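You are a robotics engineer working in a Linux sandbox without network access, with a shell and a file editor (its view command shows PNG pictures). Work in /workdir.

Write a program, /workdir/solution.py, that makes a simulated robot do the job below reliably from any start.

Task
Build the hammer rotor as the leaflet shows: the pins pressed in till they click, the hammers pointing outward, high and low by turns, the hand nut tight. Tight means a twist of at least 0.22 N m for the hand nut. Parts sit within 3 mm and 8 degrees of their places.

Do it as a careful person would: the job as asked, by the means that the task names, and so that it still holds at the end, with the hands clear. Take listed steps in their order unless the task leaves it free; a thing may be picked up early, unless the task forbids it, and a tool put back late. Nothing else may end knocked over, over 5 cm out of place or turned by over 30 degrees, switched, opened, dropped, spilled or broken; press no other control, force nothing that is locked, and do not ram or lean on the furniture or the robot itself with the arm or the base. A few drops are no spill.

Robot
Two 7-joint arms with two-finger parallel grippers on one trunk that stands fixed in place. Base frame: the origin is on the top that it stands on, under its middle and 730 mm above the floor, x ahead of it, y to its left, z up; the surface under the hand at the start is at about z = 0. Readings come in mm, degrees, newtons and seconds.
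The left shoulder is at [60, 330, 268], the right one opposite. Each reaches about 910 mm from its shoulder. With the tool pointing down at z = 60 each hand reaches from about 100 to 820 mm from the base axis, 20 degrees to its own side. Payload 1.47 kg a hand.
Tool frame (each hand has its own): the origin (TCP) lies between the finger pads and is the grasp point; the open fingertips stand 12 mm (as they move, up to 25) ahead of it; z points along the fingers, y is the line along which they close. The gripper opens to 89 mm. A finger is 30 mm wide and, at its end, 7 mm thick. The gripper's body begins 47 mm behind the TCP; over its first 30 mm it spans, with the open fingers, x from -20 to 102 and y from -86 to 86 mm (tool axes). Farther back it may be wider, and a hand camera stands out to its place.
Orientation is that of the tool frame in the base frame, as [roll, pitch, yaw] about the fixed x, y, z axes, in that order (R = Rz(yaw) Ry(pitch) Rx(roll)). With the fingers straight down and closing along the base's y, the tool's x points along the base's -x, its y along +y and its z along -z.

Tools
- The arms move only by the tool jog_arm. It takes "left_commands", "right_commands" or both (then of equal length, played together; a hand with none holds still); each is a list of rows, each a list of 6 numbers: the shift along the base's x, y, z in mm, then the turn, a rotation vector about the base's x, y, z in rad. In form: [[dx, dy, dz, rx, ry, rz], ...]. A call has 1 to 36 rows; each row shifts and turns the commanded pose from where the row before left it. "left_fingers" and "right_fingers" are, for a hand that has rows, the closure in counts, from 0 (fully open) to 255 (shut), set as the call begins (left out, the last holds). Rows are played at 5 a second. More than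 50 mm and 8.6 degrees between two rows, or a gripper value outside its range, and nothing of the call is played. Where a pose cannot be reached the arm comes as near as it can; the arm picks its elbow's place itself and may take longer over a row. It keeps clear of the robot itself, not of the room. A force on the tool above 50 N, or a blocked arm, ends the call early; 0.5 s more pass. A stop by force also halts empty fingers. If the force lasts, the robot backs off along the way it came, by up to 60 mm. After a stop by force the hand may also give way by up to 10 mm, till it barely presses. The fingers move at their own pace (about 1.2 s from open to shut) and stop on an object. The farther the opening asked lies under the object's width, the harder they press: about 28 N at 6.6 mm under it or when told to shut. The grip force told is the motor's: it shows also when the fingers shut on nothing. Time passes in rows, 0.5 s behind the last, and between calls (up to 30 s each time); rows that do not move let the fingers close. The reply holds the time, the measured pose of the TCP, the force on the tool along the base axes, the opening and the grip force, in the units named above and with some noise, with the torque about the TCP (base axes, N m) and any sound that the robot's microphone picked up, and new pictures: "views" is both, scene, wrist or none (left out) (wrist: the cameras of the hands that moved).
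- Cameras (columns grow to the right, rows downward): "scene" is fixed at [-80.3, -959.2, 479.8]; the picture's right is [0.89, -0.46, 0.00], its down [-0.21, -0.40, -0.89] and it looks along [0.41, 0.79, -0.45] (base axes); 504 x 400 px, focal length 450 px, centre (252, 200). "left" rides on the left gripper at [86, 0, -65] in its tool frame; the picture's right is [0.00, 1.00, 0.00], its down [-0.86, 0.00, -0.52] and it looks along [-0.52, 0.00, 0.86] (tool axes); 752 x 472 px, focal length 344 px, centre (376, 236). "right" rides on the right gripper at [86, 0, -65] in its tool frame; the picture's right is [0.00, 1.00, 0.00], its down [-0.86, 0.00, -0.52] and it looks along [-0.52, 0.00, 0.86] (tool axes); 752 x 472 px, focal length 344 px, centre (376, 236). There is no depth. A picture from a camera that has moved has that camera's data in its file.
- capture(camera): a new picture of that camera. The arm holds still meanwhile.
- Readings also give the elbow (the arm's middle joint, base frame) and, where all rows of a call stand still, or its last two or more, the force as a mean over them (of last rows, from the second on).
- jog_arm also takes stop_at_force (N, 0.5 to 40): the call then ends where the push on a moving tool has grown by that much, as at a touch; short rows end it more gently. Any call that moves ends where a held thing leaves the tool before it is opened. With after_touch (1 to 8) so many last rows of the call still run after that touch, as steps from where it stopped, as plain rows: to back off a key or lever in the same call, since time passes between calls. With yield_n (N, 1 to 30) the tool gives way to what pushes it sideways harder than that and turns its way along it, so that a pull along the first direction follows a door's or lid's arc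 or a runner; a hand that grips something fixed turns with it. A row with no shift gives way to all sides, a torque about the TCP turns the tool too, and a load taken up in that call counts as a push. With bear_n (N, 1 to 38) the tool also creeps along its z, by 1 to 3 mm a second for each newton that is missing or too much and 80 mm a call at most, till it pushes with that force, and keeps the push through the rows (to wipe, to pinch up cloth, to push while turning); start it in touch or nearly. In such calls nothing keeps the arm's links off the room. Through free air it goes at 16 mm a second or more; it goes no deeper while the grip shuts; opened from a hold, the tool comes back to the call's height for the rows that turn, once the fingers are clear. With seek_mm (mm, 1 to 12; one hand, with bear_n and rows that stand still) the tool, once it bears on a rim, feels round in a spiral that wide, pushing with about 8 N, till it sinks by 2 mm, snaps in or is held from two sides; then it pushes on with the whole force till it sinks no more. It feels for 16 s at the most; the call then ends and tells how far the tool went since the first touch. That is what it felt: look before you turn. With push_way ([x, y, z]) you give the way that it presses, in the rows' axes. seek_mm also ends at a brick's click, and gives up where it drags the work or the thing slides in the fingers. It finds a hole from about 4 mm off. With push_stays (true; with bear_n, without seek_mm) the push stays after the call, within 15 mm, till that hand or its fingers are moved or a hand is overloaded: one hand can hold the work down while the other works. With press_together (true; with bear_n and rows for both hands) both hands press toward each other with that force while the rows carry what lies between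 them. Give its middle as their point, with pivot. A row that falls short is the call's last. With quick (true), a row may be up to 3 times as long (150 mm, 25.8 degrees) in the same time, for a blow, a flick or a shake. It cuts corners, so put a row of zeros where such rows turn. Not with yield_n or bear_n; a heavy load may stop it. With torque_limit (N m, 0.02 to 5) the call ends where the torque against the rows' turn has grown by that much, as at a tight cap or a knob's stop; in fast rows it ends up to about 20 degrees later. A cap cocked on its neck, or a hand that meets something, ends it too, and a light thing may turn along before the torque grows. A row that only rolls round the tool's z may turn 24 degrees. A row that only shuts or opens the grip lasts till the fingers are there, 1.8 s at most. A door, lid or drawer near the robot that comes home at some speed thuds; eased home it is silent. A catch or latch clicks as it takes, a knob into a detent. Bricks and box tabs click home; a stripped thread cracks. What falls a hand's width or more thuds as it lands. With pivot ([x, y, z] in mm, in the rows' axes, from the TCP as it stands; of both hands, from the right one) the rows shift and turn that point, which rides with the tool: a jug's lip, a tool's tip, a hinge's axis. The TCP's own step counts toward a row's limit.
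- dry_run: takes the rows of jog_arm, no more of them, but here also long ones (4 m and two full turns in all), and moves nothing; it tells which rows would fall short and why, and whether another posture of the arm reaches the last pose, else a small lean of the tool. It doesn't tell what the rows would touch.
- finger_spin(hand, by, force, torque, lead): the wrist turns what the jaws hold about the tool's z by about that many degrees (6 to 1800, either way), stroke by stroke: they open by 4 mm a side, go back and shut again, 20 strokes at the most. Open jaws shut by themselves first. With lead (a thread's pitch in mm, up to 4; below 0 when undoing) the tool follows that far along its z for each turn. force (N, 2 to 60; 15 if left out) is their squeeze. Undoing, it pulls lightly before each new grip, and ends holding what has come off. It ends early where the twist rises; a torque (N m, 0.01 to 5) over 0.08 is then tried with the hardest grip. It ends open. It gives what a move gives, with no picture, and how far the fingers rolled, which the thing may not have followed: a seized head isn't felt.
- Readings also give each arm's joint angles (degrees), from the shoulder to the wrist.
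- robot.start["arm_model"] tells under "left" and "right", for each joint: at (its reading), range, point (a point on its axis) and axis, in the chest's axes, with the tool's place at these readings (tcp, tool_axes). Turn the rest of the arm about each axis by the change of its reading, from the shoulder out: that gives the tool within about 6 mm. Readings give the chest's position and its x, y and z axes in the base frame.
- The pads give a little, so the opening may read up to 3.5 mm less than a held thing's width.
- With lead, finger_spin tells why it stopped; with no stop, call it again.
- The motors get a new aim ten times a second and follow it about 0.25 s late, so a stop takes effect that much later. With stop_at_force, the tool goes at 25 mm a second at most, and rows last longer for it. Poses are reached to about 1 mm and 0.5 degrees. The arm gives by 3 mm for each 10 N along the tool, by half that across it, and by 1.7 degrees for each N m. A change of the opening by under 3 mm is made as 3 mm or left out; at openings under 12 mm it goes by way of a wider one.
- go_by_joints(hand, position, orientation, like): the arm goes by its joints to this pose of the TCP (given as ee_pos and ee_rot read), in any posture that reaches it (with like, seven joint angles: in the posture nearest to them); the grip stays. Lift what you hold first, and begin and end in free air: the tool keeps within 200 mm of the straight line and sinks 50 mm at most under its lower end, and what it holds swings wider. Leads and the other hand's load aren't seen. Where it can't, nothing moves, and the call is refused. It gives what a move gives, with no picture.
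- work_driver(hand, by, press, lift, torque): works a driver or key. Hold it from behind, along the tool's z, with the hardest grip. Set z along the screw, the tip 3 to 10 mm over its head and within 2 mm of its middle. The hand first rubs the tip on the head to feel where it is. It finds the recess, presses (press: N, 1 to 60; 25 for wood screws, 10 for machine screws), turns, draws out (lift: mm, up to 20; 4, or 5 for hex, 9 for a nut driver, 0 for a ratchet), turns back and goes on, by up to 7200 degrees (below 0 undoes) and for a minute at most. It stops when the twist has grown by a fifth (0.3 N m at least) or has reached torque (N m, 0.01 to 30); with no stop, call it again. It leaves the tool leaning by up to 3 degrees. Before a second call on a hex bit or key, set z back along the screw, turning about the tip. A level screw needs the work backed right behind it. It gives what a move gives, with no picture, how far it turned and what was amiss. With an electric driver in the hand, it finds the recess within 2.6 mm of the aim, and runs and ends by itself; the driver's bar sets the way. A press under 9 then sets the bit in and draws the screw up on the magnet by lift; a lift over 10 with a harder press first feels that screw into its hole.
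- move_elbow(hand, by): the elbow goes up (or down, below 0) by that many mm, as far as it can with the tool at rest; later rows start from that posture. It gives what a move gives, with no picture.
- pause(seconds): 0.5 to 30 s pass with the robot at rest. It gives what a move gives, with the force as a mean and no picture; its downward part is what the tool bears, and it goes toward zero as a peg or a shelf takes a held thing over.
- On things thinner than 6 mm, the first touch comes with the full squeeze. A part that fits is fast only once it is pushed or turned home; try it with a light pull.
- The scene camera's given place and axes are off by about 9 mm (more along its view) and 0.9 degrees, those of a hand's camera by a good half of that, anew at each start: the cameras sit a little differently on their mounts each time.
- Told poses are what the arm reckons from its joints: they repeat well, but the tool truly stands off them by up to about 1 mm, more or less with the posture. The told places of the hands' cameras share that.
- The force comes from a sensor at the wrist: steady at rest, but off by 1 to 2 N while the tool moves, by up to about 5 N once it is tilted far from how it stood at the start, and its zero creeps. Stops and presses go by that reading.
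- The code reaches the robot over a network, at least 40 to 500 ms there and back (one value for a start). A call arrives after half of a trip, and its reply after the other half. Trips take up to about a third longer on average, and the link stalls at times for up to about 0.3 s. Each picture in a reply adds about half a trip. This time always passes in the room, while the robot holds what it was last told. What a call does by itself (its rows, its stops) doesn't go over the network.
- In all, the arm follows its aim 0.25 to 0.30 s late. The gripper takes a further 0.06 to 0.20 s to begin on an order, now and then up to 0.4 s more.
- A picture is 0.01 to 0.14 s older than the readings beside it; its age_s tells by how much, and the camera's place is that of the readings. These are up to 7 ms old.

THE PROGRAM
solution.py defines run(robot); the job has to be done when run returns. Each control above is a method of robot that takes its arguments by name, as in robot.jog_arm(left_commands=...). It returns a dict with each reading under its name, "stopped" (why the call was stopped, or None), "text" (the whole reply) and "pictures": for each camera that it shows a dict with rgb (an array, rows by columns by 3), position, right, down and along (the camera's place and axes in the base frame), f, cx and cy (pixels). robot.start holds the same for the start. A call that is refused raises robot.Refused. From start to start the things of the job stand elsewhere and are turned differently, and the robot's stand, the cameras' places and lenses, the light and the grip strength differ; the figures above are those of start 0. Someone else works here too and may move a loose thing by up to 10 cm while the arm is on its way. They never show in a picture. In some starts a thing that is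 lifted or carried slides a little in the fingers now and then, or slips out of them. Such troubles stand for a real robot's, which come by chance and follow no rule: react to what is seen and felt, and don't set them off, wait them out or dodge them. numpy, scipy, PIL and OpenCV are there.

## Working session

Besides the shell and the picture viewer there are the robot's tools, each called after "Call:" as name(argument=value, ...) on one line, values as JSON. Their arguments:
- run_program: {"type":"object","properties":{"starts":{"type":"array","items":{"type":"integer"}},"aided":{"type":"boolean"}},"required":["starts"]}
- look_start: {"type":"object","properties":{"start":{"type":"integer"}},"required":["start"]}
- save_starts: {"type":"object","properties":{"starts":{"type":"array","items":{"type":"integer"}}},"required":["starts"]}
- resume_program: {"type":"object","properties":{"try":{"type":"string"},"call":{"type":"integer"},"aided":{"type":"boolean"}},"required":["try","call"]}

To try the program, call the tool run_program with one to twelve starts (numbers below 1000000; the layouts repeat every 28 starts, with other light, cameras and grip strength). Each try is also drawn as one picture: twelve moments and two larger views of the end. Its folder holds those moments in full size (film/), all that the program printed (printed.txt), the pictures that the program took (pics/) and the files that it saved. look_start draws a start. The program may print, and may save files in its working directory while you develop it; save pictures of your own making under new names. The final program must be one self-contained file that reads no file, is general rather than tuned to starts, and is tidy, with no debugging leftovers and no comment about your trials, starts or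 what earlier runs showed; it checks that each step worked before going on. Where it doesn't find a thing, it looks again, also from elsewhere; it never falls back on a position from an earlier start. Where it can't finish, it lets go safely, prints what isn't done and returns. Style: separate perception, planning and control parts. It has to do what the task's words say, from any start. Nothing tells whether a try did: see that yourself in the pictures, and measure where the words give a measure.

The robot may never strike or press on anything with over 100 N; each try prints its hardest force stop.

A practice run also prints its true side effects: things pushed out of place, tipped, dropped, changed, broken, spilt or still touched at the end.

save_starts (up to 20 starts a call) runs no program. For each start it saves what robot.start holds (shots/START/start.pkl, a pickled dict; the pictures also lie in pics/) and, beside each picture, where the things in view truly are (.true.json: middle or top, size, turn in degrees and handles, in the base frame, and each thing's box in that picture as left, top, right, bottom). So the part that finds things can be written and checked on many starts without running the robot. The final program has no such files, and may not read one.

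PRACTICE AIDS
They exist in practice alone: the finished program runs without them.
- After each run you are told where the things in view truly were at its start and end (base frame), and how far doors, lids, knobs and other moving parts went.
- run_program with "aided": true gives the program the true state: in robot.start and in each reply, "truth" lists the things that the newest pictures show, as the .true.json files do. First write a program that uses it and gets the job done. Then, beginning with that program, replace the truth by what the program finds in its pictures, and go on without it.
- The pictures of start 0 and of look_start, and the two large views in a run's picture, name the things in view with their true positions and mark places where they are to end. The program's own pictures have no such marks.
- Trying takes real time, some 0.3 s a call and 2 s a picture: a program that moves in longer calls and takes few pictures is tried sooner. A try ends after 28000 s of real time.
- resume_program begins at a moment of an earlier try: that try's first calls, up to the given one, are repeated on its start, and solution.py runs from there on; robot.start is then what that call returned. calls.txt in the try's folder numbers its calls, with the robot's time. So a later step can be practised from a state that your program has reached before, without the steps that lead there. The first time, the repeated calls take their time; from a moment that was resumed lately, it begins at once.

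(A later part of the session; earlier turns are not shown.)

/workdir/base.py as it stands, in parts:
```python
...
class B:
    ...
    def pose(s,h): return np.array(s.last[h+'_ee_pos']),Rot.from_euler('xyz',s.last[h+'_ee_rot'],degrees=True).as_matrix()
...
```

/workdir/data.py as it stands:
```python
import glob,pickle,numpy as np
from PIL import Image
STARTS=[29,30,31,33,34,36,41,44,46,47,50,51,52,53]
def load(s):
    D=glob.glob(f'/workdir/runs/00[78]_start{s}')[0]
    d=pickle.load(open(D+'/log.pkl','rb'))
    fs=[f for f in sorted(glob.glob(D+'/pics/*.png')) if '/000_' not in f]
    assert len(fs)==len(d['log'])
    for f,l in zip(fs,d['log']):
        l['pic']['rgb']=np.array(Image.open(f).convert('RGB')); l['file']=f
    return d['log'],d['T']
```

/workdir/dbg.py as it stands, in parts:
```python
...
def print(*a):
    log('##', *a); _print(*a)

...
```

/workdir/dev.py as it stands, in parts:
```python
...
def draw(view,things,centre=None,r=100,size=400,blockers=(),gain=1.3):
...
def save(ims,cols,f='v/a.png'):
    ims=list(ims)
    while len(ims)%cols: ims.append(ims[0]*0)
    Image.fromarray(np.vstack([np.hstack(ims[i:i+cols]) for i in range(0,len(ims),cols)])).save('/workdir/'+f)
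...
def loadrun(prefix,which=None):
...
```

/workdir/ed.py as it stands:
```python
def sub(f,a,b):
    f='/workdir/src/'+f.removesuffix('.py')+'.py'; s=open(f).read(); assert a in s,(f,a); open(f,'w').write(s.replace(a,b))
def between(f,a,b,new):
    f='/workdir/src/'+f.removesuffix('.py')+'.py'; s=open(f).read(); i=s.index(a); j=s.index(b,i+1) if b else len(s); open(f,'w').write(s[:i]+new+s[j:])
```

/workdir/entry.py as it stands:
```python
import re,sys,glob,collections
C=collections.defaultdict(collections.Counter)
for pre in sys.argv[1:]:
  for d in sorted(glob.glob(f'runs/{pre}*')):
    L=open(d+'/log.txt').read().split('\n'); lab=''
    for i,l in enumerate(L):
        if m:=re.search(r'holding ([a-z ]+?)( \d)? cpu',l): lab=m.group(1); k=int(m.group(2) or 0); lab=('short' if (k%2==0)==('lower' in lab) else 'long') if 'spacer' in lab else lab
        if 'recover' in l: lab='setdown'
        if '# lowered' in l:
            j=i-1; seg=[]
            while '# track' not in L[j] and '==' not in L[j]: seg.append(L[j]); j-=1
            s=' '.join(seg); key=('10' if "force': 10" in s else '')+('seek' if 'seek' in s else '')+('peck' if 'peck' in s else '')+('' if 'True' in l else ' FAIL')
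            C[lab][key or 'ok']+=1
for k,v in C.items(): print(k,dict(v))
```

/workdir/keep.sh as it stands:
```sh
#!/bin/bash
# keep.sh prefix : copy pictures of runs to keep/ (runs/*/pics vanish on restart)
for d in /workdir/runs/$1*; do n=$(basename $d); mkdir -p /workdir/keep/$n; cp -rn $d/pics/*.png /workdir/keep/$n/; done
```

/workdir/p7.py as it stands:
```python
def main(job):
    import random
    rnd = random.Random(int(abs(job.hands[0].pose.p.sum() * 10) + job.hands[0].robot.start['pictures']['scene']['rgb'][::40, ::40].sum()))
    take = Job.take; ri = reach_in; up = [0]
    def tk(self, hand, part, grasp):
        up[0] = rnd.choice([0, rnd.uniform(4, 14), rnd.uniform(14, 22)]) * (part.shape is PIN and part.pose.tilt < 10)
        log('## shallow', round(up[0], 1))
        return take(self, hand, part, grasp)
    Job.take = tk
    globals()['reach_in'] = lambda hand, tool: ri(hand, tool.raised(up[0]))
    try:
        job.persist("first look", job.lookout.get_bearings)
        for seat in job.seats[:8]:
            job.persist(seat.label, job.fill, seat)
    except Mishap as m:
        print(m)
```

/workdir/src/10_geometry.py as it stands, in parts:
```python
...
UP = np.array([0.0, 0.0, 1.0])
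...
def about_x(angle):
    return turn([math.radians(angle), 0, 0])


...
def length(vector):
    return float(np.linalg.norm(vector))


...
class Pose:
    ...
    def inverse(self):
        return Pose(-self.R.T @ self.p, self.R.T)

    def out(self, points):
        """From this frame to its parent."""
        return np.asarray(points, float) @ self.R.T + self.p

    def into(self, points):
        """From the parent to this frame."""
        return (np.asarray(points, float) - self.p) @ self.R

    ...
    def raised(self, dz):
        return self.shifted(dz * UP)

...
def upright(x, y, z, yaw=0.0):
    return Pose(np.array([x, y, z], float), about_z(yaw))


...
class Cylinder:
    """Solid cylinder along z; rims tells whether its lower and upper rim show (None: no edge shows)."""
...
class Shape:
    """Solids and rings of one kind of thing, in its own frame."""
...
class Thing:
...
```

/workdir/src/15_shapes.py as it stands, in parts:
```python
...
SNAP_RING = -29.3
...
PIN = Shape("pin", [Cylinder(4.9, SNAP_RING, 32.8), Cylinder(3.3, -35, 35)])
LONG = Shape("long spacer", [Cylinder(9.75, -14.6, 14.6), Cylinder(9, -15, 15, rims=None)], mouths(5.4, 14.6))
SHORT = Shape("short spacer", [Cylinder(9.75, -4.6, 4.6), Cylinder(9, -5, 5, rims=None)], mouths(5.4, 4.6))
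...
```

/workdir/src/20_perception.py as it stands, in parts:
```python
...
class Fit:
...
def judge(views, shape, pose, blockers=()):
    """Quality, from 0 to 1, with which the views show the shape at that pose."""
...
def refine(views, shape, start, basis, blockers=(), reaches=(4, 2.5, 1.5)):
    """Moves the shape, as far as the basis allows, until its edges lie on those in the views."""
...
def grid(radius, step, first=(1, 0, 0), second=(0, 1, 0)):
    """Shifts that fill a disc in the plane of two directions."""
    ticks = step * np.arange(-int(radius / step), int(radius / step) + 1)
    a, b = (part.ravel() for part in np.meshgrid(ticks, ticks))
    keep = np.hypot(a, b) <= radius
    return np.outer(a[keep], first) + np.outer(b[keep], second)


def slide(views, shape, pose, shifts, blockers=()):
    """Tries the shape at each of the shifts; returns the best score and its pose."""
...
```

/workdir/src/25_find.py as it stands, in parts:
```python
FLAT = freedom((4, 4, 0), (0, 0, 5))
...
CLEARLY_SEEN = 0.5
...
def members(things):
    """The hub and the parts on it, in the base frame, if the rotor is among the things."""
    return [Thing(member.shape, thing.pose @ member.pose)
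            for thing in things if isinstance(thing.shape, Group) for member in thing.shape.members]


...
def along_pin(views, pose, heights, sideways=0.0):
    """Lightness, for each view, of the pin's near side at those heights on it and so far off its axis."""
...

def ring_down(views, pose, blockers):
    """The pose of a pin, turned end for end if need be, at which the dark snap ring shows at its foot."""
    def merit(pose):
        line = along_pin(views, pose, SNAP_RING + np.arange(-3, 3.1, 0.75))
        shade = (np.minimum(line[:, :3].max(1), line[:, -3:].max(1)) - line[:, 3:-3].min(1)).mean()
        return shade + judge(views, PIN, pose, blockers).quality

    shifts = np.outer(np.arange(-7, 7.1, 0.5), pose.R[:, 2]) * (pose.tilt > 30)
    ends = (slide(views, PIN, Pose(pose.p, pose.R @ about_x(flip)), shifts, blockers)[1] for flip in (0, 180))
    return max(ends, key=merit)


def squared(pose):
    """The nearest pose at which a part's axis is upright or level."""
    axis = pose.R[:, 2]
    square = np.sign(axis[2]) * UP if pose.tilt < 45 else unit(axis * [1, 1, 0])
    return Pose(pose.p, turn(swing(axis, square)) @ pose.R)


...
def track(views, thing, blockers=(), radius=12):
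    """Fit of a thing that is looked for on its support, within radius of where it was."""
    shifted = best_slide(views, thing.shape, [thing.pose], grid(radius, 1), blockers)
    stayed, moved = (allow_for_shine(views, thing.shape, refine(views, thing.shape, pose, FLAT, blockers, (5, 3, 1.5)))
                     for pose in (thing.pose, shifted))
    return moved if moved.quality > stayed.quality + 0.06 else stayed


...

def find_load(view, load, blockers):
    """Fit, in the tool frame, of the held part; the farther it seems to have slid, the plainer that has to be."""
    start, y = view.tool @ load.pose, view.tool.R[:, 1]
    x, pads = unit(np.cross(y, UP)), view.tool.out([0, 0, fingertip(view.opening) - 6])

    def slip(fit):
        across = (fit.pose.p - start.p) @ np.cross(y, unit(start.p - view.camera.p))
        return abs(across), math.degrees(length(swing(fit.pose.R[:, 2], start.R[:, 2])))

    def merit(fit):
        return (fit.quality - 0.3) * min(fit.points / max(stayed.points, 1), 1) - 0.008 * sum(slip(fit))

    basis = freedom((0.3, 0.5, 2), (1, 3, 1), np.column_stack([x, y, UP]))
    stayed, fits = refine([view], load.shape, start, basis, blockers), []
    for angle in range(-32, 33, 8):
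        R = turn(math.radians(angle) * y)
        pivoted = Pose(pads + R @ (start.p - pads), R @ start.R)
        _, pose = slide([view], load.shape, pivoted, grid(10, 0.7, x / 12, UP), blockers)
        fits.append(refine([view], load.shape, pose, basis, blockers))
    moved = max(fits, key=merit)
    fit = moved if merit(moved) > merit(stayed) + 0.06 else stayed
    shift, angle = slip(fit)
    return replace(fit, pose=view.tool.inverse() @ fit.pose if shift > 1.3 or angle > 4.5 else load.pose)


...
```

Call:
run_program(starts=[292,293,294,295,296,297,298,299], aided=true)

```text
start 292: the program ran to its end; ended at 431 s after 211 calls; force stops 0; side effects: none; picture: runs/028_start292/film.png
truly, at the start (base frame, mm): rotor hub middle [409.0, -74.0, 53.0], turned -96.0 degrees; mill hammer middle [224.0, -292.0, 19.0], turned 12.0 degrees; long spacer middle [411.0, 207.0, 23.0], turned 80.0 degrees; long spacer middle [512.0, 301.0, 23.0], turned -1.0 degrees; mill hammer middle [236.0, -347.0, 19.0], turned 9.0 degrees; short spacer middle [277.0, 156.0, 13.0], turned 131.0 degrees; short spacer middle [288.0, 297.0, 13.0], turned 67.0 degrees; mill hammer middle [247.0, -402.0, 19.0], turned 10.0 degrees; long spacer middle [482.0, 401.0, 10.0], turned 179.0 degrees; long spacer middle [513.0, 167.0, 23.0], turned 38.0 degrees; mill hammer middle [258.0, -457.0, 19.0], turned 14.0 degrees; rotor disc middle [393.0, -236.0, 20.0], turned -101.0 degrees; rotor washer middle [363.0, -420.0, 17.0], turned -78.0 degrees; hammer pin middle [450.0, 334.0, 43.0], turned -90.0 degrees; hammer pin middle [450.0, 278.0, 43.0], turned -90.0 degrees; hammer pin middle [450.0, 222.0, 43.0], turned -90.0 degrees
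truly, at the end (base frame, mm): rotor hub middle [409.0, -74.0, 53.0], turned -96.0 degrees; short spacer middle [219.0, 318.0, 13.0], turned 36.0 degrees; mill hammer middle [224.0, -292.0, 19.0], turned 12.0 degrees; long spacer middle [405.0, -116.0, 33.0], turned 1.0 degrees; long spacer middle [512.0, 301.0, 23.0], turned -1.0 degrees; mill hammer middle [236.0, -347.0, 19.0], turned 9.0 degrees; short spacer middle [368.0, -69.0, 23.0], turned 8.0 degrees; short spacer middle [451.0, -79.0, 23.0], turned 47.0 degrees; mill hammer middle [247.0, -402.0, 19.0], turned 10.0 degrees; long spacer middle [482.0, 401.0, 10.0], turned 179.0 degrees; long spacer middle [414.0, -33.0, 33.0], turned 85.0 degrees; mill hammer middle [258.0, -457.0, 19.0], turned 14.0 degrees; short spacer middle [209.0, 360.0, 10.0], turned 117.0 degrees; rotor disc middle [393.0, -236.0, 20.0], turned -101.0 degrees; rotor washer middle [363.0, -420.0, 17.0], turned -78.0 degrees; hammer pin middle [452.0, -79.0, 41.0], turned -139.0 degrees

start 293: the program ran to its end; ended at 500 s after 243 calls; force stops 0; side effects: none; picture: runs/028_start293/film.png
truly, at the start (base frame, mm): rotor hub middle [444.0, -95.0, 53.0], turned 149.0 degrees; short spacer middle [195.0, 359.0, 5.0], turned -145.0 degrees; mill hammer middle [289.0, -267.0, 19.0], turned -13.0 degrees; long spacer middle [398.0, 331.0, 23.0], turned 99.0 degrees; long spacer middle [401.0, 154.0, 23.0], turned 112.0 degrees; mill hammer middle [276.0, -322.0, 19.0], turned -16.0 degrees; short spacer middle [298.0, 117.0, 10.0], turned -5.0 degrees; short spacer middle [118.0, 121.0, 5.0], turned 12.0 degrees; mill hammer middle [264.0, -377.0, 19.0], turned -14.0 degrees; long spacer middle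 [509.0, 258.0, 23.0], turned -170.0 degrees; long spacer middle [386.0, 264.0, 23.0], turned 42.0 degrees; mill hammer middle [252.0, -431.0, 19.0], turned -11.0 degrees; short spacer middle [91.0, 180.0, 5.0], turned 20.0 degrees; rotor disc middle [441.0, -322.0, 20.0], turned 4.0 degrees; rotor washer middle [362.0, -442.0, 17.0], turned -103.0 degrees; hammer pin middle [450.0, 334.0, 43.0], turned -90.0 degrees
truly, at the end (base frame, mm): rotor hub middle [444.0, -95.0, 53.0], turned 149.0 degrees; short spacer middle [480.0, -116.0, 23.0], turned 165.0 degrees; mill hammer middle [289.0, -267.0, 19.0], turned -13.0 degrees; long spacer middle [398.0, 331.0, 23.0], turned 99.0 degrees; long spacer middle [466.0, -59.0, 33.0], turned 98.0 degrees; mill hammer middle [276.0, -322.0, 19.0], turned -16.0 degrees; short spacer middle [298.0, 117.0, 10.0], turned -5.0 degrees; short spacer middle [408.0, -73.0, 23.0], turned -29.0 degrees; mill hammer middle [264.0, -377.0, 19.0], turned -14.0 degrees; long spacer middle [423.0, -131.0, 33.0], turned 98.0 degrees; long spacer middle [386.0, 264.0, 23.0], turned 42.0 degrees; mill hammer middle [252.0, -431.0, 19.0], turned -11.0 degrees; short spacer middle [91.0, 180.0, 5.0], turned 20.0 degrees; rotor disc middle [441.0, -322.0, 20.0], turned 4.0 degrees; rotor washer middle [362.0, -442.0, 17.0], turned -103.0 degrees; hammer pin middle [480.0, -116.0, 41.0], turned -144.0 degrees

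start 294: the program ran to its end; ended at 452 s after 221 calls; force stops 0; side effects: none; picture: runs/028_start294/film.png
truly, at the start (base frame, mm): rotor hub middle [440.0, -74.0, 53.0], turned 45.0 degrees; short spacer middle [236.0, 296.0, 13.0], turned -78.0 degrees; mill hammer middle [271.0, -267.0, 19.0], turned 1.0 degrees; long spacer middle [343.0, 203.0, 23.0], turned 45.0 degrees; long spacer middle [545.0, 144.0, 10.0], turned -89.0 degrees; mill hammer middle [272.0, -323.0, 19.0], turned -2.0 degrees; short spacer middle [208.0, 251.0, 10.0], turned 70.0 degrees; mill hammer middle [273.0, -379.0, 19.0], turned -1.0 degrees; long spacer middle [378.0, 403.0, 10.0], turned -4.0 degrees; long spacer middle [402.0, 168.0, 23.0], turned -144.0 degrees; mill hammer middle [275.0, -435.0, 19.0], turned 3.0 degrees; short spacer middle [306.0, 376.0, 10.0], turned -115.0 degrees; rotor disc middle [438.0, -256.0, 20.0], turned 130.0 degrees; rotor washer middle [384.0, -418.0, 17.0], turned -89.0 degrees; hammer pin middle [450.0, 334.0, 43.0], turned -90.0 degrees; hammer pin middle [450.0, 278.0, 43.0], turned -90.0 degrees
truly, at the end (base frame, mm): rotor hub middle [440.0, -74.0, 53.0], turned 45.0 degrees; short spacer middle [471.0, -103.0, 23.0], turned -175.0 degrees; mill hammer middle [271.0, -267.0, 19.0], turned 1.0 degrees; long spacer middle [412.0, -104.0, 33.0], turned -43.0 degrees; long spacer middle [545.0, 144.0, 10.0], turned -89.0 degrees; mill hammer middle [272.0, -323.0, 19.0], turned -2.0 degrees; short spacer middle [208.0, 251.0, 10.0], turned 70.0 degrees; short spacer middle [411.0, -45.0, 23.0], turned -133.0 degrees; mill hammer middle [273.0, -379.0, 19.0], turned -1.0 degrees; long spacer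 middle [378.0, 403.0, 10.0], turned -4.0 degrees; long spacer middle [470.0, -44.0, 33.0], turned -104.0 degrees; mill hammer middle [275.0, -435.0, 19.0], turned 3.0 degrees; short spacer middle [306.0, 376.0, 10.0], turned -115.0 degrees; rotor disc middle [438.0, -256.0, 20.0], turned 130.0 degrees; rotor washer middle [384.0, -418.0, 17.0], turned -89.0 degrees; hammer pin middle [471.0, -103.0, 41.0], turned -124.0 degrees

start 295: the program ran to its end; ended at 488 s after 212 calls; force stops 0; side effects: none; picture: runs/028_start295/film.png
truly, at the start (base frame, mm): rotor hub middle [379.0, -170.0, 53.0], turned -38.0 degrees; short spacer middle [225.0, 256.0, 13.0], turned -8.0 degrees; mill hammer middle [284.0, -333.0, 19.0], turned -8.0 degrees; long spacer middle [496.0, 233.0, 23.0], turned -26.0 degrees; long spacer middle [538.0, 67.0, 10.0], turned -91.0 degrees; mill hammer middle [275.0, -388.0, 19.0], turned -11.0 degrees; short spacer middle [180.0, 122.0, 5.0], turned 15.0 degrees; short spacer middle [283.0, 257.0, 13.0], turned 93.0 degrees; mill hammer middle [267.0, -444.0, 19.0], turned -10.0 degrees; long spacer middle [360.0, 214.0, 23.0], turned 165.0 degrees; long spacer middle [326.0, 257.0, 23.0], turned -137.0 degrees; mill hammer middle [259.0, -499.0, 19.0], turned -6.0 degrees; rotor disc middle [437.0, -339.0, 20.0], turned 25.0 degrees; rotor washer middle [370.0, -501.0, 17.0], turned -98.0 degrees; hammer pin middle [450.0, 234.0, 43.0], turned -90.0 degrees; hammer pin middle [450.0, 178.0, 43.0], turned -90.0 degrees
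truly, at the end (base frame, mm): rotor hub middle [379.0, -170.0, 53.0], turned -38.0 degrees; short spacer middle [225.0, 256.0, 13.0], turned -8.0 degrees; mill hammer middle [284.0, -333.0, 19.0], turned -8.0 degrees; long spacer middle [353.0, -203.0, 33.0], turned -121.0 degrees; long spacer middle [538.0, 67.0, 10.0], turned -91.0 degrees; mill hammer middle [275.0, -388.0, 19.0], turned -11.0 degrees; short spacer middle [346.0, -144.0, 23.0], turned 69.0 degrees; short spacer middle [412.0, -196.0, 23.0], turned 29.0 degrees; mill hammer middle [267.0, -444.0, 19.0], turned -10.0 degrees; long spacer middle [405.0, -137.0, 33.0], turned 123.0 degrees; mill hammer middle [259.0, -499.0, 19.0], turned -6.0 degrees; short spacer middle [118.0, 186.0, 5.0], turned -94.0 degrees; rotor disc middle [437.0, -339.0, 20.0], turned 25.0 degrees; rotor washer middle [370.0, -501.0, 17.0], turned -98.0 degrees; hammer pin middle [412.0, -196.0, 41.0], turned -133.0 degrees; hammer pin middle [353.0, -203.0, 41.0], turned 172.0 degrees

start 296: the program ran to its end; ended at 425 s after 207 calls; force stops 0; side effects: none; picture: runs/028_start296/film.png
truly, at the start (base frame, mm): rotor hub middle [350.0, -272.0, 53.0], turned -104.0 degrees; short spacer middle [141.0, -1.0, 5.0], turned -92.0 degrees; mill hammer middle [237.0, -489.0, 19.0], turned 0.0 degrees; long spacer middle [346.0, -67.0, 23.0], turned -84.0 degrees; long spacer middle [351.0, 168.0, 23.0], turned -66.0 degrees; mill hammer middle [237.0, -545.0, 19.0], turned -3.0 degrees; short spacer middle [188.0, 20.0, 5.0], turned -43.0 degrees; short spacer middle [299.0, 101.0, 13.0], turned -115.0 degrees; mill hammer middle [237.0, -601.0, 19.0], turned -2.0 degrees; long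 spacer middle [541.0, 151.0, 10.0], turned 87.0 degrees; long spacer middle [505.0, 24.0, 23.0], turned 48.0 degrees; mill hammer middle [237.0, -657.0, 19.0], turned 2.0 degrees; short spacer middle [264.0, -83.0, 10.0], turned -8.0 degrees; rotor disc middle [362.0, -534.0, 20.0], turned 58.0 degrees; rotor washer middle [347.0, -643.0, 17.0], turned -90.0 degrees; hammer pin middle [450.0, 134.0, 43.0], turned -90.0 degrees
truly, at the end (base frame, mm): rotor hub middle [350.0, -272.0, 53.0], turned -104.0 degrees; short spacer middle [391.0, -282.0, 23.0], turned -175.0 degrees; mill hammer middle [237.0, -489.0, 19.0], turned 0.0 degrees; long spacer middle [360.0, -230.0, 33.0], turned -62.0 degrees; long spacer middle [351.0, 168.0, 23.0], turned -66.0 degrees; mill hammer middle [237.0, -545.0, 19.0], turned -3.0 degrees; short spacer middle [309.0, -261.0, 23.0], turned 86.0 degrees; short spacer middle [299.0, 101.0, 13.0], turned -115.0 degrees; mill hammer middle [237.0, -601.0, 19.0], turned -2.0 degrees; long spacer middle [541.0, 151.0, 10.0], turned 87.0 degrees; long spacer middle [340.0, -312.0, 33.0], turned -68.0 degrees; mill hammer middle [237.0, -657.0, 19.0], turned 2.0 degrees; short spacer middle [264.0, -83.0, 10.0], turned -8.0 degrees; rotor disc middle [362.0, -534.0, 20.0], turned 58.0 degrees; rotor washer middle [347.0, -643.0, 17.0], turned -90.0 degrees; hammer pin middle [391.0, -282.0, 41.0], turned -147.0 degrees

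start 297: the program ran to its end; ended at 427 s after 208 calls; force stops 0; side effects: none; picture: runs/028_start297/film.png
truly, at the start (base frame, mm): rotor hub middle [419.0, -52.0, 53.0], turned -7.0 degrees; short spacer middle [206.0, 153.0, 13.0], turned 100.0 degrees; mill hammer middle [260.0, -233.0, 19.0], turned -2.0 degrees; long spacer middle [448.0, 123.0, 23.0], turned 47.0 degrees; long spacer middle [361.0, 202.0, 23.0], turned 65.0 degrees; mill hammer middle [258.0, -289.0, 19.0], turned -5.0 degrees; short spacer middle [259.0, 192.0, 13.0], turned -60.0 degrees; mill hammer middle [256.0, -345.0, 19.0], turned -4.0 degrees; long spacer middle [364.0, 338.0, 23.0], turned -25.0 degrees; long spacer middle [472.0, 191.0, 23.0], turned -14.0 degrees; mill hammer middle [254.0, -401.0, 19.0], turned 0.0 degrees; rotor disc middle [434.0, -221.0, 20.0], turned -29.0 degrees; rotor washer middle [364.0, -391.0, 17.0], turned -92.0 degrees; hammer pin middle [415.0, 305.0, 43.0], turned -90.0 degrees; hammer pin middle [415.0, 249.0, 43.0], turned -90.0 degrees; hammer pin middle [415.0, 193.0, 43.0], turned -90.0 degrees
truly, at the end (base frame, mm): rotor hub middle [419.0, -51.0, 53.0], turned -7.0 degrees; short spacer middle [460.0, -56.0, 23.0], turned 123.0 degrees; mill hammer middle [260.0, -233.0, 19.0], turned -2.0 degrees; long spacer middle [361.0, 202.0, 23.0], turned 65.0 degrees; mill hammer middle [258.0, -289.0, 19.0], turned -5.0 degrees; short spacer middle [378.0, -47.0, 23.0], turned 165.0 degrees; short spacer middle [208.0, 207.0, 13.0], turned -166.0 degrees; mill hammer middle [256.0, -345.0, 19.0], turned -4.0 degrees; long spacer middle [364.0, 338.0, 23.0], turned -25.0 degrees; long spacer middle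 [415.0, -93.0, 33.0], turned -65.0 degrees; mill hammer middle [254.0, -401.0, 19.0], turned 0.0 degrees; short spacer middle [210.0, 281.0, 13.0], turned 168.0 degrees; rotor disc middle [434.0, -221.0, 20.0], turned -29.0 degrees; rotor washer middle [364.0, -391.0, 17.0], turned -92.0 degrees; hammer pin middle [461.0, -56.0, 41.0], turned -134.0 degrees; hammer pin middle [415.0, -93.0, 41.0], turned -156.0 degrees

start 298: the program ran to its end; ended at 399 s after 208 calls; force stops 0; side effects: none; picture: runs/028_start298/film.png
truly, at the start (base frame, mm): rotor hub middle [448.0, -25.0, 53.0], turned 123.0 degrees; short spacer middle [307.0, 125.0, 10.0], turned -178.0 degrees; long spacer middle [494.0, 105.0, 10.0], turned -180.0 degrees; long spacer middle [345.0, 205.0, 23.0], turned -24.0 degrees; short spacer middle [287.0, 434.0, 5.0], turned 95.0 degrees; short spacer middle [209.0, 319.0, 10.0], turned 23.0 degrees; long spacer middle [426.0, 111.0, 10.0], turned 2.0 degrees; long spacer middle [494.0, 320.0, 23.0], turned -61.0 degrees; short spacer middle [225.0, 161.0, 13.0], turned -54.0 degrees; rotor disc middle [440.0, -250.0, 20.0], turned -108.0 degrees; rotor washer middle [366.0, -421.0, 17.0], turned -89.0 degrees; hammer pin middle [450.0, 334.0, 43.0], turned -90.0 degrees; hammer pin middle [450.0, 278.0, 43.0], turned -90.0 degrees; hammer pin middle [450.0, 222.0, 43.0], turned -90.0 degrees; hammer pin middle [450.0, 166.0, 43.0], turned -90.0 degrees; hand nut middle [495.0, -428.0, 16.0], turned -70.0 degrees
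truly, at the end (base frame, mm): rotor hub middle [448.0, -25.0, 53.0], turned 123.0 degrees; short spacer middle [307.0, 125.0, 10.0], turned -178.0 degrees; mill hammer middle [252.0, -270.0, 19.0], turned 1.0 degrees; long spacer middle [494.0, 105.0, 10.0], turned -180.0 degrees; long spacer middle [484.0, -1.0, 33.0], turned 24.0 degrees; mill hammer middle [254.0, -326.0, 19.0], turned -1.0 degrees; short spacer middle [471.0, -60.0, 23.0], turned 24.0 degrees; short spacer middle [209.0, 319.0, 10.0], turned 23.0 degrees; mill hammer middle [255.0, -381.0, 19.0], turned 0.0 degrees; long spacer middle [426.0, 111.0, 10.0], turned 2.0 degrees; long spacer middle [413.0, -48.0, 33.0], turned 166.0 degrees; mill hammer middle [257.0, -437.0, 19.0], turned 3.0 degrees; short spacer middle [425.0, 11.0, 23.0], turned -63.0 degrees; rotor disc middle [440.0, -250.0, 20.0], turned -108.0 degrees; rotor washer middle [366.0, -421.0, 17.0], turned -89.0 degrees; hammer pin middle [471.0, -59.0, 41.0], turned -127.0 degrees

start 299: the program ran to its end; ended at 563 s after 269 calls; force stops 0; side effects: none; picture: runs/028_start299/film.png
truly, at the start (base frame, mm): rotor hub middle [410.0, -100.0, 53.0], turned -107.0 degrees; short spacer middle [253.0, 327.0, 13.0], turned -86.0 degrees; mill hammer middle [230.0, -272.0, 19.0], turned 1.0 degrees; long spacer middle [460.0, 104.0, 10.0], turned 2.0 degrees; long spacer middle [489.0, 216.0, 10.0], turned -85.0 degrees; mill hammer middle [232.0, -328.0, 19.0], turned -2.0 degrees; short spacer middle [172.0, 284.0, 13.0], turned 62.0 degrees; mill hammer middle [233.0, -384.0, 19.0], turned 0.0 degrees; long spacer middle [451.0, 397.0, 10.0], turned 2.0 degrees; long spacer middle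 [438.0, 288.0, 23.0], turned 168.0 degrees; mill hammer middle [234.0, -440.0, 19.0], turned 3.0 degrees; rotor disc middle [407.0, -265.0, 20.0], turned 35.0 degrees; rotor washer middle [344.0, -423.0, 17.0], turned -89.0 degrees; hammer pin middle [400.0, 334.0, 43.0], turned -90.0 degrees; hammer pin middle [400.0, 278.0, 43.0], turned -90.0 degrees; hammer pin middle [400.0, 222.0, 43.0], turned -90.0 degrees
truly, at the end (base frame, mm): rotor hub middle [410.0, -100.0, 53.0], turned -107.0 degrees; short spacer middle [370.0, -88.0, 23.0], turned -18.0 degrees; mill hammer middle [230.0, -272.0, 19.0], turned 1.0 degrees; long spacer middle [398.0, -140.0, 33.0], turned -105.0 degrees; long spacer middle [489.0, 216.0, 10.0], turned -85.0 degrees; mill hammer middle [232.0, -328.0, 19.0], turned -2.0 degrees; short spacer middle [55.0, 170.0, 5.0], turned -67.0 degrees; mill hammer middle [233.0, -384.0, 19.0], turned 0.0 degrees; long spacer middle [451.0, 397.0, 10.0], turned 2.0 degrees; long spacer middle [422.0, -61.0, 33.0], turned -135.0 degrees; mill hammer middle [234.0, -440.0, 19.0], turned 3.0 degrees; short spacer middle [450.0, -113.0, 23.0], turned 49.0 degrees; rotor disc middle [407.0, -265.0, 20.0], turned 35.0 degrees; rotor washer middle [344.0, -423.0, 17.0], turned -89.0 degrees; hammer pin middle [450.0, -113.0, 41.0], turned -148.0 degrees; hammer pin middle [398.0, -141.0, 41.0], turned -174.0 degrees
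```

```bash
cd /workdir; ./keep.sh 028; python3 entry.py 028; cat > t40.py <<'E'
from dev import *
ims=[]
for D in sorted(glob.glob('runs/028*')):
    V=loadrun(D[5:])
    for n,v in V.items():
        if v.load and v.load.shape is PIN:
            z=v.tool.into(v.load.pose.p)[2]-32.04
            im=draw(v,[],v.tool.out([0,0,60]),62,186); cv2.putText(im,'%s %.0f'%(D[-3:],z),(2,12),0,.45,(0,255,0)); ims.append(im)
save(ims,8)
E
python3 t40.py; sed -n '/^def judge/,/^def hub_in_view/p' src/20_perception.py
```

```text
pin {'ok': 27, '10seek': 2, '10': 2, ' FAIL': 1}
short {'ok': 15, '10seek FAIL': 1, '10seek': 1}
long {'10': 1, 'ok': 15}
def judge(views, shape, pose, blockers=()):
    """Quality, from 0 to 1, with which the views show the shape at that pose."""
    matches = [m for view in views if (m := match(view, shape, pose, 2.0, blockers))]
    if not matches:
        return Fit(pose)
    hits = np.concatenate([m.weights * np.exp(-0.5 * (m.misses(pose) / 0.9) ** 2) for m in matches])
    return Fit(pose, float(hits.mean()), len(hits))


def refine(views, shape, start, basis, blockers=(), reaches=(4, 2.5, 1.5)):
    """Moves the shape, as far as the basis allows, until its edges lie on those in the views."""
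    x = np.zeros(basis.shape[1])
    for reach in reaches:
        matches = [m for view in views if (m := match(view, shape, start.twisted(basis @ x), reach, blockers))]
        if not matches:
            return Fit(start)

        def misses(x, matches=matches):
            pose = start.twisted(basis @ x)
            return np.concatenate([m.misses(pose) for m in matches])

        x = solve(misses, np.concatenate([m.weights for m in matches]), x, 0.8 * reach)
    return judge(views, shape, start.twisted(basis @ x), blockers)


def grid(radius, step, first=(1, 0, 0), second=(0, 1, 0)):
    """Shifts that fill a disc in the plane of two directions."""
    ticks = step * np.arange(-int(radius / step), int(radius / step) + 1)
    a, b = (part.ravel() for part in np.meshgrid(ticks, ticks))
    keep = np.hypot(a, b) <= radius
    return np.outer(a[keep], first) + np.outer(b[keep], second)


def slide(views, shape, pose, shifts, blockers=()):
    """Tries the shape at each of the shifts; returns the best score and its pose."""
    total, count = np.zeros(len(shifts)), 0
    for view in views:
        local, _, normals = view.outline(shape, pose, blockers)
        thin = len(local) // 120 + 1
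        if len(local) >= 6:
            pixels = view.project(pose.out(local[::thin]) + shifts[:, None])
            total += (agreement(view, pixels, normals[::thin]) * view.inside(pixels)).sum(1)
            count += pixels.shape[1]
    best = total.argmax()
    return total[best] / (count + 10), pose.shifted(shifts[best])


def best_slide(views, shape, poses, shifts, blockers=()):
    """The one of the poses, with the one of the shifts, at which the views show the shape best."""
    return max((slide(views, shape, pose, shifts, blockers) for pose in poses), key=lambda tried: tried[0])[1]


def hub_in_view(view, guess, radius=24):
```

View /workdir/v/a.png

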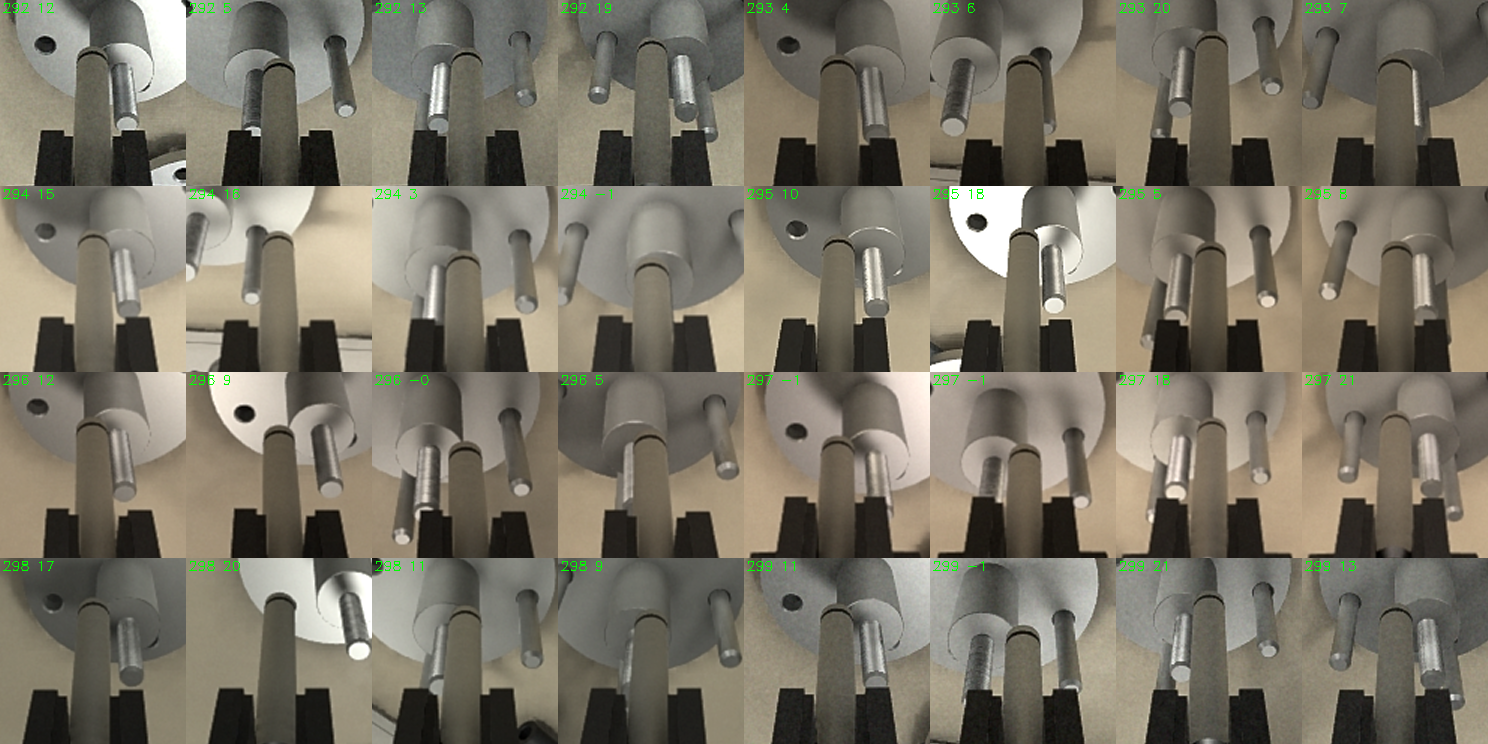

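```bash
cd /workdir; cat > t41.py <<'E'
from dev import *
def ring_shade(views, pose):
    line = np.mean([along_pin(views, pose, SNAP_RING + np.arange(-3, 3.1, 0.75), s) for s in (-2,0,2)],0)
    return (np.minimum(line[:, :3].max(1), line[:, -3:].max(1)) - line[:, 3:-3].min(1)).mean()
def ring2(views, pose):
    line = np.mean([along_pin(views, pose, SNAP_RING + np.arange(-3, 3.1, 0.75), s) for s in (-2,0,2)],0)
    return (np.minimum(line[:, :3].max(1), line[:, -3:].max(1)) - line[:, 3:-3].mean(1)).mean()
for D in sorted(glob.glob('runs/028*'))+['runs/027_start282']:
    V=loadrun(D[5:]); out=[]
    for n,v in V.items():
        if v.load and v.load.shape is PIN:
            z=v.tool.into(v.load.pose.p)[2]-32.04
            start=v.load.pose.raised(z); dz=np.arange(-26,12,.5)
            s=np.array([ring2([v],start.raised(d)) for d in dz]); k=s.argmax(); o=np.where(abs(dz-dz[k])>4,s,-1)
            out.append('%.0f: e%.1f s%.2f/%.2f'%(z,-dz[k]-z,s[k],o.max()))
    print(D[-3:],' | '.join(out))
E
python3 t41.py
```

```text
292 12: e2.4 s0.45/0.01 | 5: e0.2 s0.51/0.01 | 13: e0.9 s0.41/0.02 | 19: e1.1 s0.40/0.01
293 4: e1.5 s0.45/0.01 | 6: e0.2 s0.47/0.01 | 20: e0.8 s0.32/0.01 | 7: e1.1 s0.41/0.01
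294 15: e0.6 s0.28/0.01 | 16: e-1.2 s0.33/0.01 | 3: e0.3 s0.36/0.01 | -1: e1.9 s0.37/0.01
295 10: e1.8 s0.44/0.01 | 18: e0.4 s0.46/0.01 | 5: e1.1 s0.36/0.01 | 8: e0.7 s0.36/0.01
296 12: e0.3 s0.34/0.01 | 9: e0.7 s0.38/0.01 | -0: e-0.6 s0.42/0.01 | 5: e0.9 s0.37/0.01
297 -1: e1.5 s0.34/0.00 | -1: e1.6 s0.36/0.01 | 18: e0.8 s0.24/0.01 | 21: e1.8 s0.26/0.00
298 17: e0.8 s0.29/0.01 | 20: e1.5 s0.33/0.01 | 11: e1.2 s0.32/0.01 | 9: e1.3 s0.32/0.01
299 11: e1.8 s0.41/0.01 | -1: e0.6 s0.52/0.02 | 21: e0.4 s0.34/0.01 | 13: e0.6 s0.37/0.02
282 -1: e18.1 s0.38/0.02
```

```bash
cd /workdir; cat > /tmp/e.py <<'E'
from ed import *
between('25_find','def ring_down(','def squared(','''def ring_shade(views, pose):
    """How much darker a pin at that pose is where its snap ring sits than on both sides of it."""
    line = along_pin(views, pose, SNAP_RING - 0.5 + np.arange(-3, 3.1, 0.75))
    return (np.minimum(line[:, :3].max(1), line[:, -3:].max(1)) - line[:, 3:-3].min(1)).mean()


def ring_down(views, pose, blockers):
    """The pose of a pin, turned end for end if need be, at which the snap ring shows at its foot."""
    shifts = np.outer(np.arange(-7, 7.1, 0.5), pose.R[:, 2]) * (pose.tilt > 30)
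    ends = (slide(views, PIN, Pose(pose.p, pose.R @ about_x(flip)), shifts, blockers)[1] for flip in (0, 180))
    return max(ends, key=lambda end: ring_shade(views, end) + judge(views, PIN, end, blockers).quality)


''')
sub('25_find','''def find_load(view, load, blockers):
    """Fit, in the tool frame, of the held part; the farther it seems to have slid, the plainer that has to be."""
    start, y = view.tool @ load.pose, view.tool.R[:, 1]
''','''def find_load(view, load, blockers):
    """Fit, in the tool frame, of the held part. A pin's snap ring tells whether, and how far, it has slid."""
    if load.shape is PIN:
        shade, shift = max((ring_shade([view], view.tool @ load.pose @ upright(0, 0, shift)), shift)
                           for shift in np.arange(-27, 14, 0.5))
        if shade > 0.12 and abs(shift) < 2.5:
            return Fit(load.pose, CLEARLY_SEEN)
        if shade > 0.12 and view.tool.tilt < 15:
            load = Thing(PIN, load.pose @ upright(0, 0, shift))
    return fit_load(view, load, blockers)


def fit_load(view, load, blockers):
    """Like find_load, by the outline alone; the farther it seems to have slid, the plainer that has to be."""
    start, y = view.tool @ load.pose, view.tool.R[:, 1]
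''')
E
PYTHONPATH=. python3 /tmp/e.py; cat > t41.py <<'E'
from dev import *
for D in sorted(glob.glob('runs/028*'))+['runs/027_start282']:
    V=loadrun(D[5:]); out=[]
    for n,v in V.items():
        if v.load and v.load.shape is PIN:
            z=v.tool.into(v.load.pose.p)[2]-32.04
            for start in (v.load.pose.raised(z),v.load.pose):
                f=find_load(v,Thing(PIN,v.tool.inverse()@start),[v.rotor]); p=v.tool@f.pose
                out.append('e%.1f,%.1f T%.0f q%.2f'%(length((p.p-v.load.pose.p)[:2]),(p.p-v.load.pose.p)[2],p.tilt,f.quality))
    print(D[-3:],' | '.join(out))
E
python3 t41.py
```

```text
292 e0.0,-1.9 T0 q0.59 | e0.0,-0.0 T0 q0.50 | e0.0,-0.2 T0 q0.57 | e0.0,0.0 T0 q0.50 | e0.0,-0.4 T0 q0.54 | e0.0,0.0 T0 q0.50 | e0.1,-1.6 T0 q0.66 | e0.0,0.0 T0 q0.50
293 e0.0,-0.5 T0 q0.53 | e0.0,0.0 T0 q0.50 | e0.0,-0.2 T0 q0.59 | e0.0,-0.0 T0 q0.50 | e0.1,-0.8 T0 q0.68 | e0.0,0.0 T0 q0.50 | e0.0,-1.1 T0 q0.56 | e0.0,0.0 T0 q0.50
294 e0.0,-0.6 T0 q0.57 | e0.0,0.0 T0 q0.50 | e0.1,1.2 T1 q0.59 | e0.0,0.0 T1 q0.50 | e0.0,0.2 T0 q0.57 | e0.0,0.0 T0 q0.50 | e0.0,-0.9 T0 q0.50 | e0.0,-0.0 T0 q0.50
295 e0.0,-1.8 T0 q0.57 | e0.0,-2.5 T0 q0.55 | e0.1,0.1 T0 q0.68 | e0.0,0.0 T0 q0.50 | e0.0,-1.1 T0 q0.59 | e0.0,-0.0 T0 q0.50 | e0.1,-0.7 T0 q0.59 | e0.0,0.0 T0 q0.50
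296 e0.0,-0.3 T0 q0.64 | e0.0,0.0 T0 q0.50 | e0.1,-0.7 T1 q0.59 | e0.0,0.0 T1 q0.50 | e0.0,-0.4 T0 q0.50 | e0.0,0.0 T0 q0.50 | e0.0,-0.4 T0 q0.61 | e0.0,0.0 T0 q0.50
297 e0.0,-0.5 T0 q0.50 | e0.0,0.0 T0 q0.50 | e0.0,-1.1 T0 q0.50 | e0.0,-2.5 T0 q0.58 | e0.0,-0.3 T0 q0.66 | e0.0,0.0 T0 q0.50 | e0.1,-2.3 T0 q0.60 | e0.0,-2.5 T0 q0.60
298 e0.1,-1.3 T0 q0.63 | e0.0,0.0 T0 q0.50 | e0.1,-1.0 T0 q0.69 | e0.0,0.0 T0 q0.50 | e0.1,-1.7 T0 q0.62 | e0.0,0.0 T0 q0.50 | e0.0,-1.8 T0 q0.56 | e0.0,0.0 T0 q0.50
299 e0.1,-1.8 T0 q0.56 | e0.0,0.0 T0 q0.50 | e0.0,-0.6 T0 q0.50 | e0.0,0.0 T0 q0.50 | e0.0,0.1 T0 q0.65 | e0.0,0.0 T0 q0.50 | e0.0,-0.6 T0 q0.56 | e0.0,0.0 T0 q0.50
282 e0.1,-17.6 T0 q0.70 | e0.1,-18.5 T0 q0.70
```

```bash
cd /workdir; cat > /tmp/e.py <<'E'
from ed import *
sub('25_find','if shade > 0.12 and abs(shift) < 2.5:','if shade > 0.12 and -3.5 < shift < 2:')
E
PYTHONPATH=. python3 /tmp/e.py; cat > t42.py <<'E'
from dev import *
HEAD=Shape('pin head',[Cylinder(4.9,20,32.8,rims=(False,True)),Cylinder(3.3,30,35,rims=(False,True))])
ims=[]
for D in sorted(glob.glob('runs/028*')):
    V=loadrun(D[5:]); out=[]
    for n,v in V.items():
        if v.load and v.load.shape in(SHORT,LONG):
            rot=Thing(v.rotor.shape,track([v],v.rotor,[v.load]).pose)
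            pin=min((m for m in members([rot]) if m.shape is PIN),key=lambda m:length((m.pose.p-v.load.pose.p)[:2]))
            if length((pin.pose.p-v.load.pose.p)[:2])>8: continue
            s,p=slide([v],HEAD,pin.pose,grid(3.6,.4),[v.load]); f=refine([v],HEAD,p,FLAT,[v.load],(1.5,))
            t=[t for t in v.truth if t['name'].endswith('pin') and length((np.array(t['centre'])-pin.pose.p)[:2])<6]
            out.append('%s q%.2f/%.2f n%d T%s'%((f.pose.p-pin.pose.p)[:2].round(1),f.quality,judge([v],HEAD,pin.pose).quality,f.points,(2*(np.array(t[0]['centre'])-pin.pose.p)[:2]).round(1) if t else ''))
            im=draw(v,[Thing(HEAD,f.pose)],pin.pose.p+25*UP,24,186); cv2.putText(im,'%s %d'%(D[-3:],n),(2,12),0,.45,(0,255,0)); ims.append(im)
    print(D[-3:],' | '.join(out))
save(ims,8)
E
python3 t42.py; for s in 292 293 294 295 296 297 298 299; do ./lg 028_start$s | grep -E "stop_at_force: 10|seek|## [a-rt-z]" | cut -c1-110 | sed "s/^/$s /"; done
```

```text
292 [ 1.8 -0.2] q0.80/0.25 n48 T[ 0.  -0.3] | [ 1.1 -0.9] q0.41/0.22 n48 T[ 0.5 -0.3] | [ 0.1 -0.1] q0.74/0.76 n48 T | [ 0.1 -0.3] q0.68/0.63 n48 T[-0.5 -0.2]
293 [ 0.5 -0.2] q0.75/0.59 n48 T | [ 1.5 -1.8] q0.56/0.17 n48 T[ 1.5 -2.8] | [ 2.1 -2.7] q0.53/0.15 n48 T[ 1.6 -2.7] | [0.2 0.1] q0.68/0.63 n48 T | [0.4 0.2] q0.74/0.59 n48 T
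294 [ 1.6 -1.7] q0.75/0.23 n48 T | [1.1 1.3] q0.47/0.24 n48 T[-0.1  0.5] | [ 0.1 -0.4] q0.60/0.52 n48 T | [-0.3 -0.9] q0.69/0.49 n48 T
295 [0.1 0.2] q0.86/0.78 n48 T | [ 0.9 -1.6] q0.50/0.13 n48 T[0.  0.1] | [0.7 0.3] q0.60/0.40 n48 T | [ 0.1 -0.8] q0.76/0.52 n48 T
296 [0.4 0.3] q0.75/0.54 n48 T | [3. 0.] q0.54/0.15 n48 T[2.9 0.2] | [0.6 0.8] q0.79/0.44 n48 T | [-0.3  1.5] q0.72/0.35 n48 T
297 [1.3 0.2] q0.77/0.35 n48 T | [ 1.6 -1.5] q0.43/0.13 n48 T[ 1.8 -1.1] | [-0.  -0.4] q0.77/0.71 n48 T | [ 1.  -1.7] q0.72/0.19 n48 T[ 0.5 -1.6]
298 [ 0.8 -0.9] q0.64/0.31 n48 T[ 0.4 -0.2] | [ 1.2 -1.9] q0.56/0.18 n48 T[ 1. -2.] | [ 0.6 -0.1] q0.53/0.43 n48 T | [0.2 0.1] q0.76/0.72 n48 T[-0.5  0.3]
299 [ 1.8 -0.8] q0.81/0.28 n48 T[ 2.6 -1.1] | [ 1.8 -1.4] q0.51/0.14 n48 T[ 2.4 -1.6] | [ 0.1 -0.1] q0.70/0.66 n48 T | [ 0.2 -1.3] q0.71/0.45 n48 T
292 119 t226 {left 6 stop_at_force: 10} [369.3 -70.3 88.2] [179.8 0.0 -172.3] F [0.0 0.5 0.1] T [0.05 0.01 -0.01] 
292 120 t229 {left 2 bear_n: 8 seek_mm: 4 push_way: [0 0 -1]} [369.1 -69.6 82.8] [179.7 0.3 -172.1] F [0.3 0.4 1.0
292 194 t397 {left 26 stop_at_force: 10} [414.5 -33.4 55.7] [179.9 0.1 68.3] F [-0.1 0.1 1.1] T [0.01 0.01 -0.01] 
293 104 t198 {left 5 stop_at_force: 10} [465.5 -59.7 81.1] [-179.9 -0.1 39.1] F [-2.1 1.7 7.9] T [0.1 0.2 0.01] w 
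293 200 t397 {right 27 stop_at_force: 10} [480.3 -114.6 100.6] [-179.8 -0.1 -50.9] F [-0.5 0.2 -0.6] T [-0.05 -0.0
293 201 t409 {right 2 bear_n: 8 seek_mm: 4 push_way: [0 0 -1]} [482.2 -119.6 92.0] [179.6 1.0 -50.8] F [-1.4 0.6 0
293 209 t422 {right 27 stop_at_force: 10} [481.8 -115.9 99.0] [-179.8 2.4 -50.9] F [-0.3 0.2 -0.5] T [-0.05 -0.03 
293 210 t428 {right 2 bear_n: 8 seek_mm: 4 push_way: [0 0 -1]} [480.6 -116.4 43.7] [179.4 1.8 -51.0] F [-0.6 0.2 0
296 116 t224 {right 5 stop_at_force: 10} [309.4 -259.8 84.2] [-179.6 0.0 135.7] F [-4.0 -2.1 7.7] T [-0.08 0.23 0.
296 132 t260 {right 6 stop_at_force: 10} [339.5 -310.6 84.1] [-179.8 0.2 -89.9] F [0.2 -0.9 -0.4] T [0.07 -0.04 0.
296 133 t266 {right 2 bear_n: 8 seek_mm: 4 push_way: [0 0 -1]} [339.4 -311.2 73.5] [-179.4 -0.2 -89.8] F [0.9 -0.7
```

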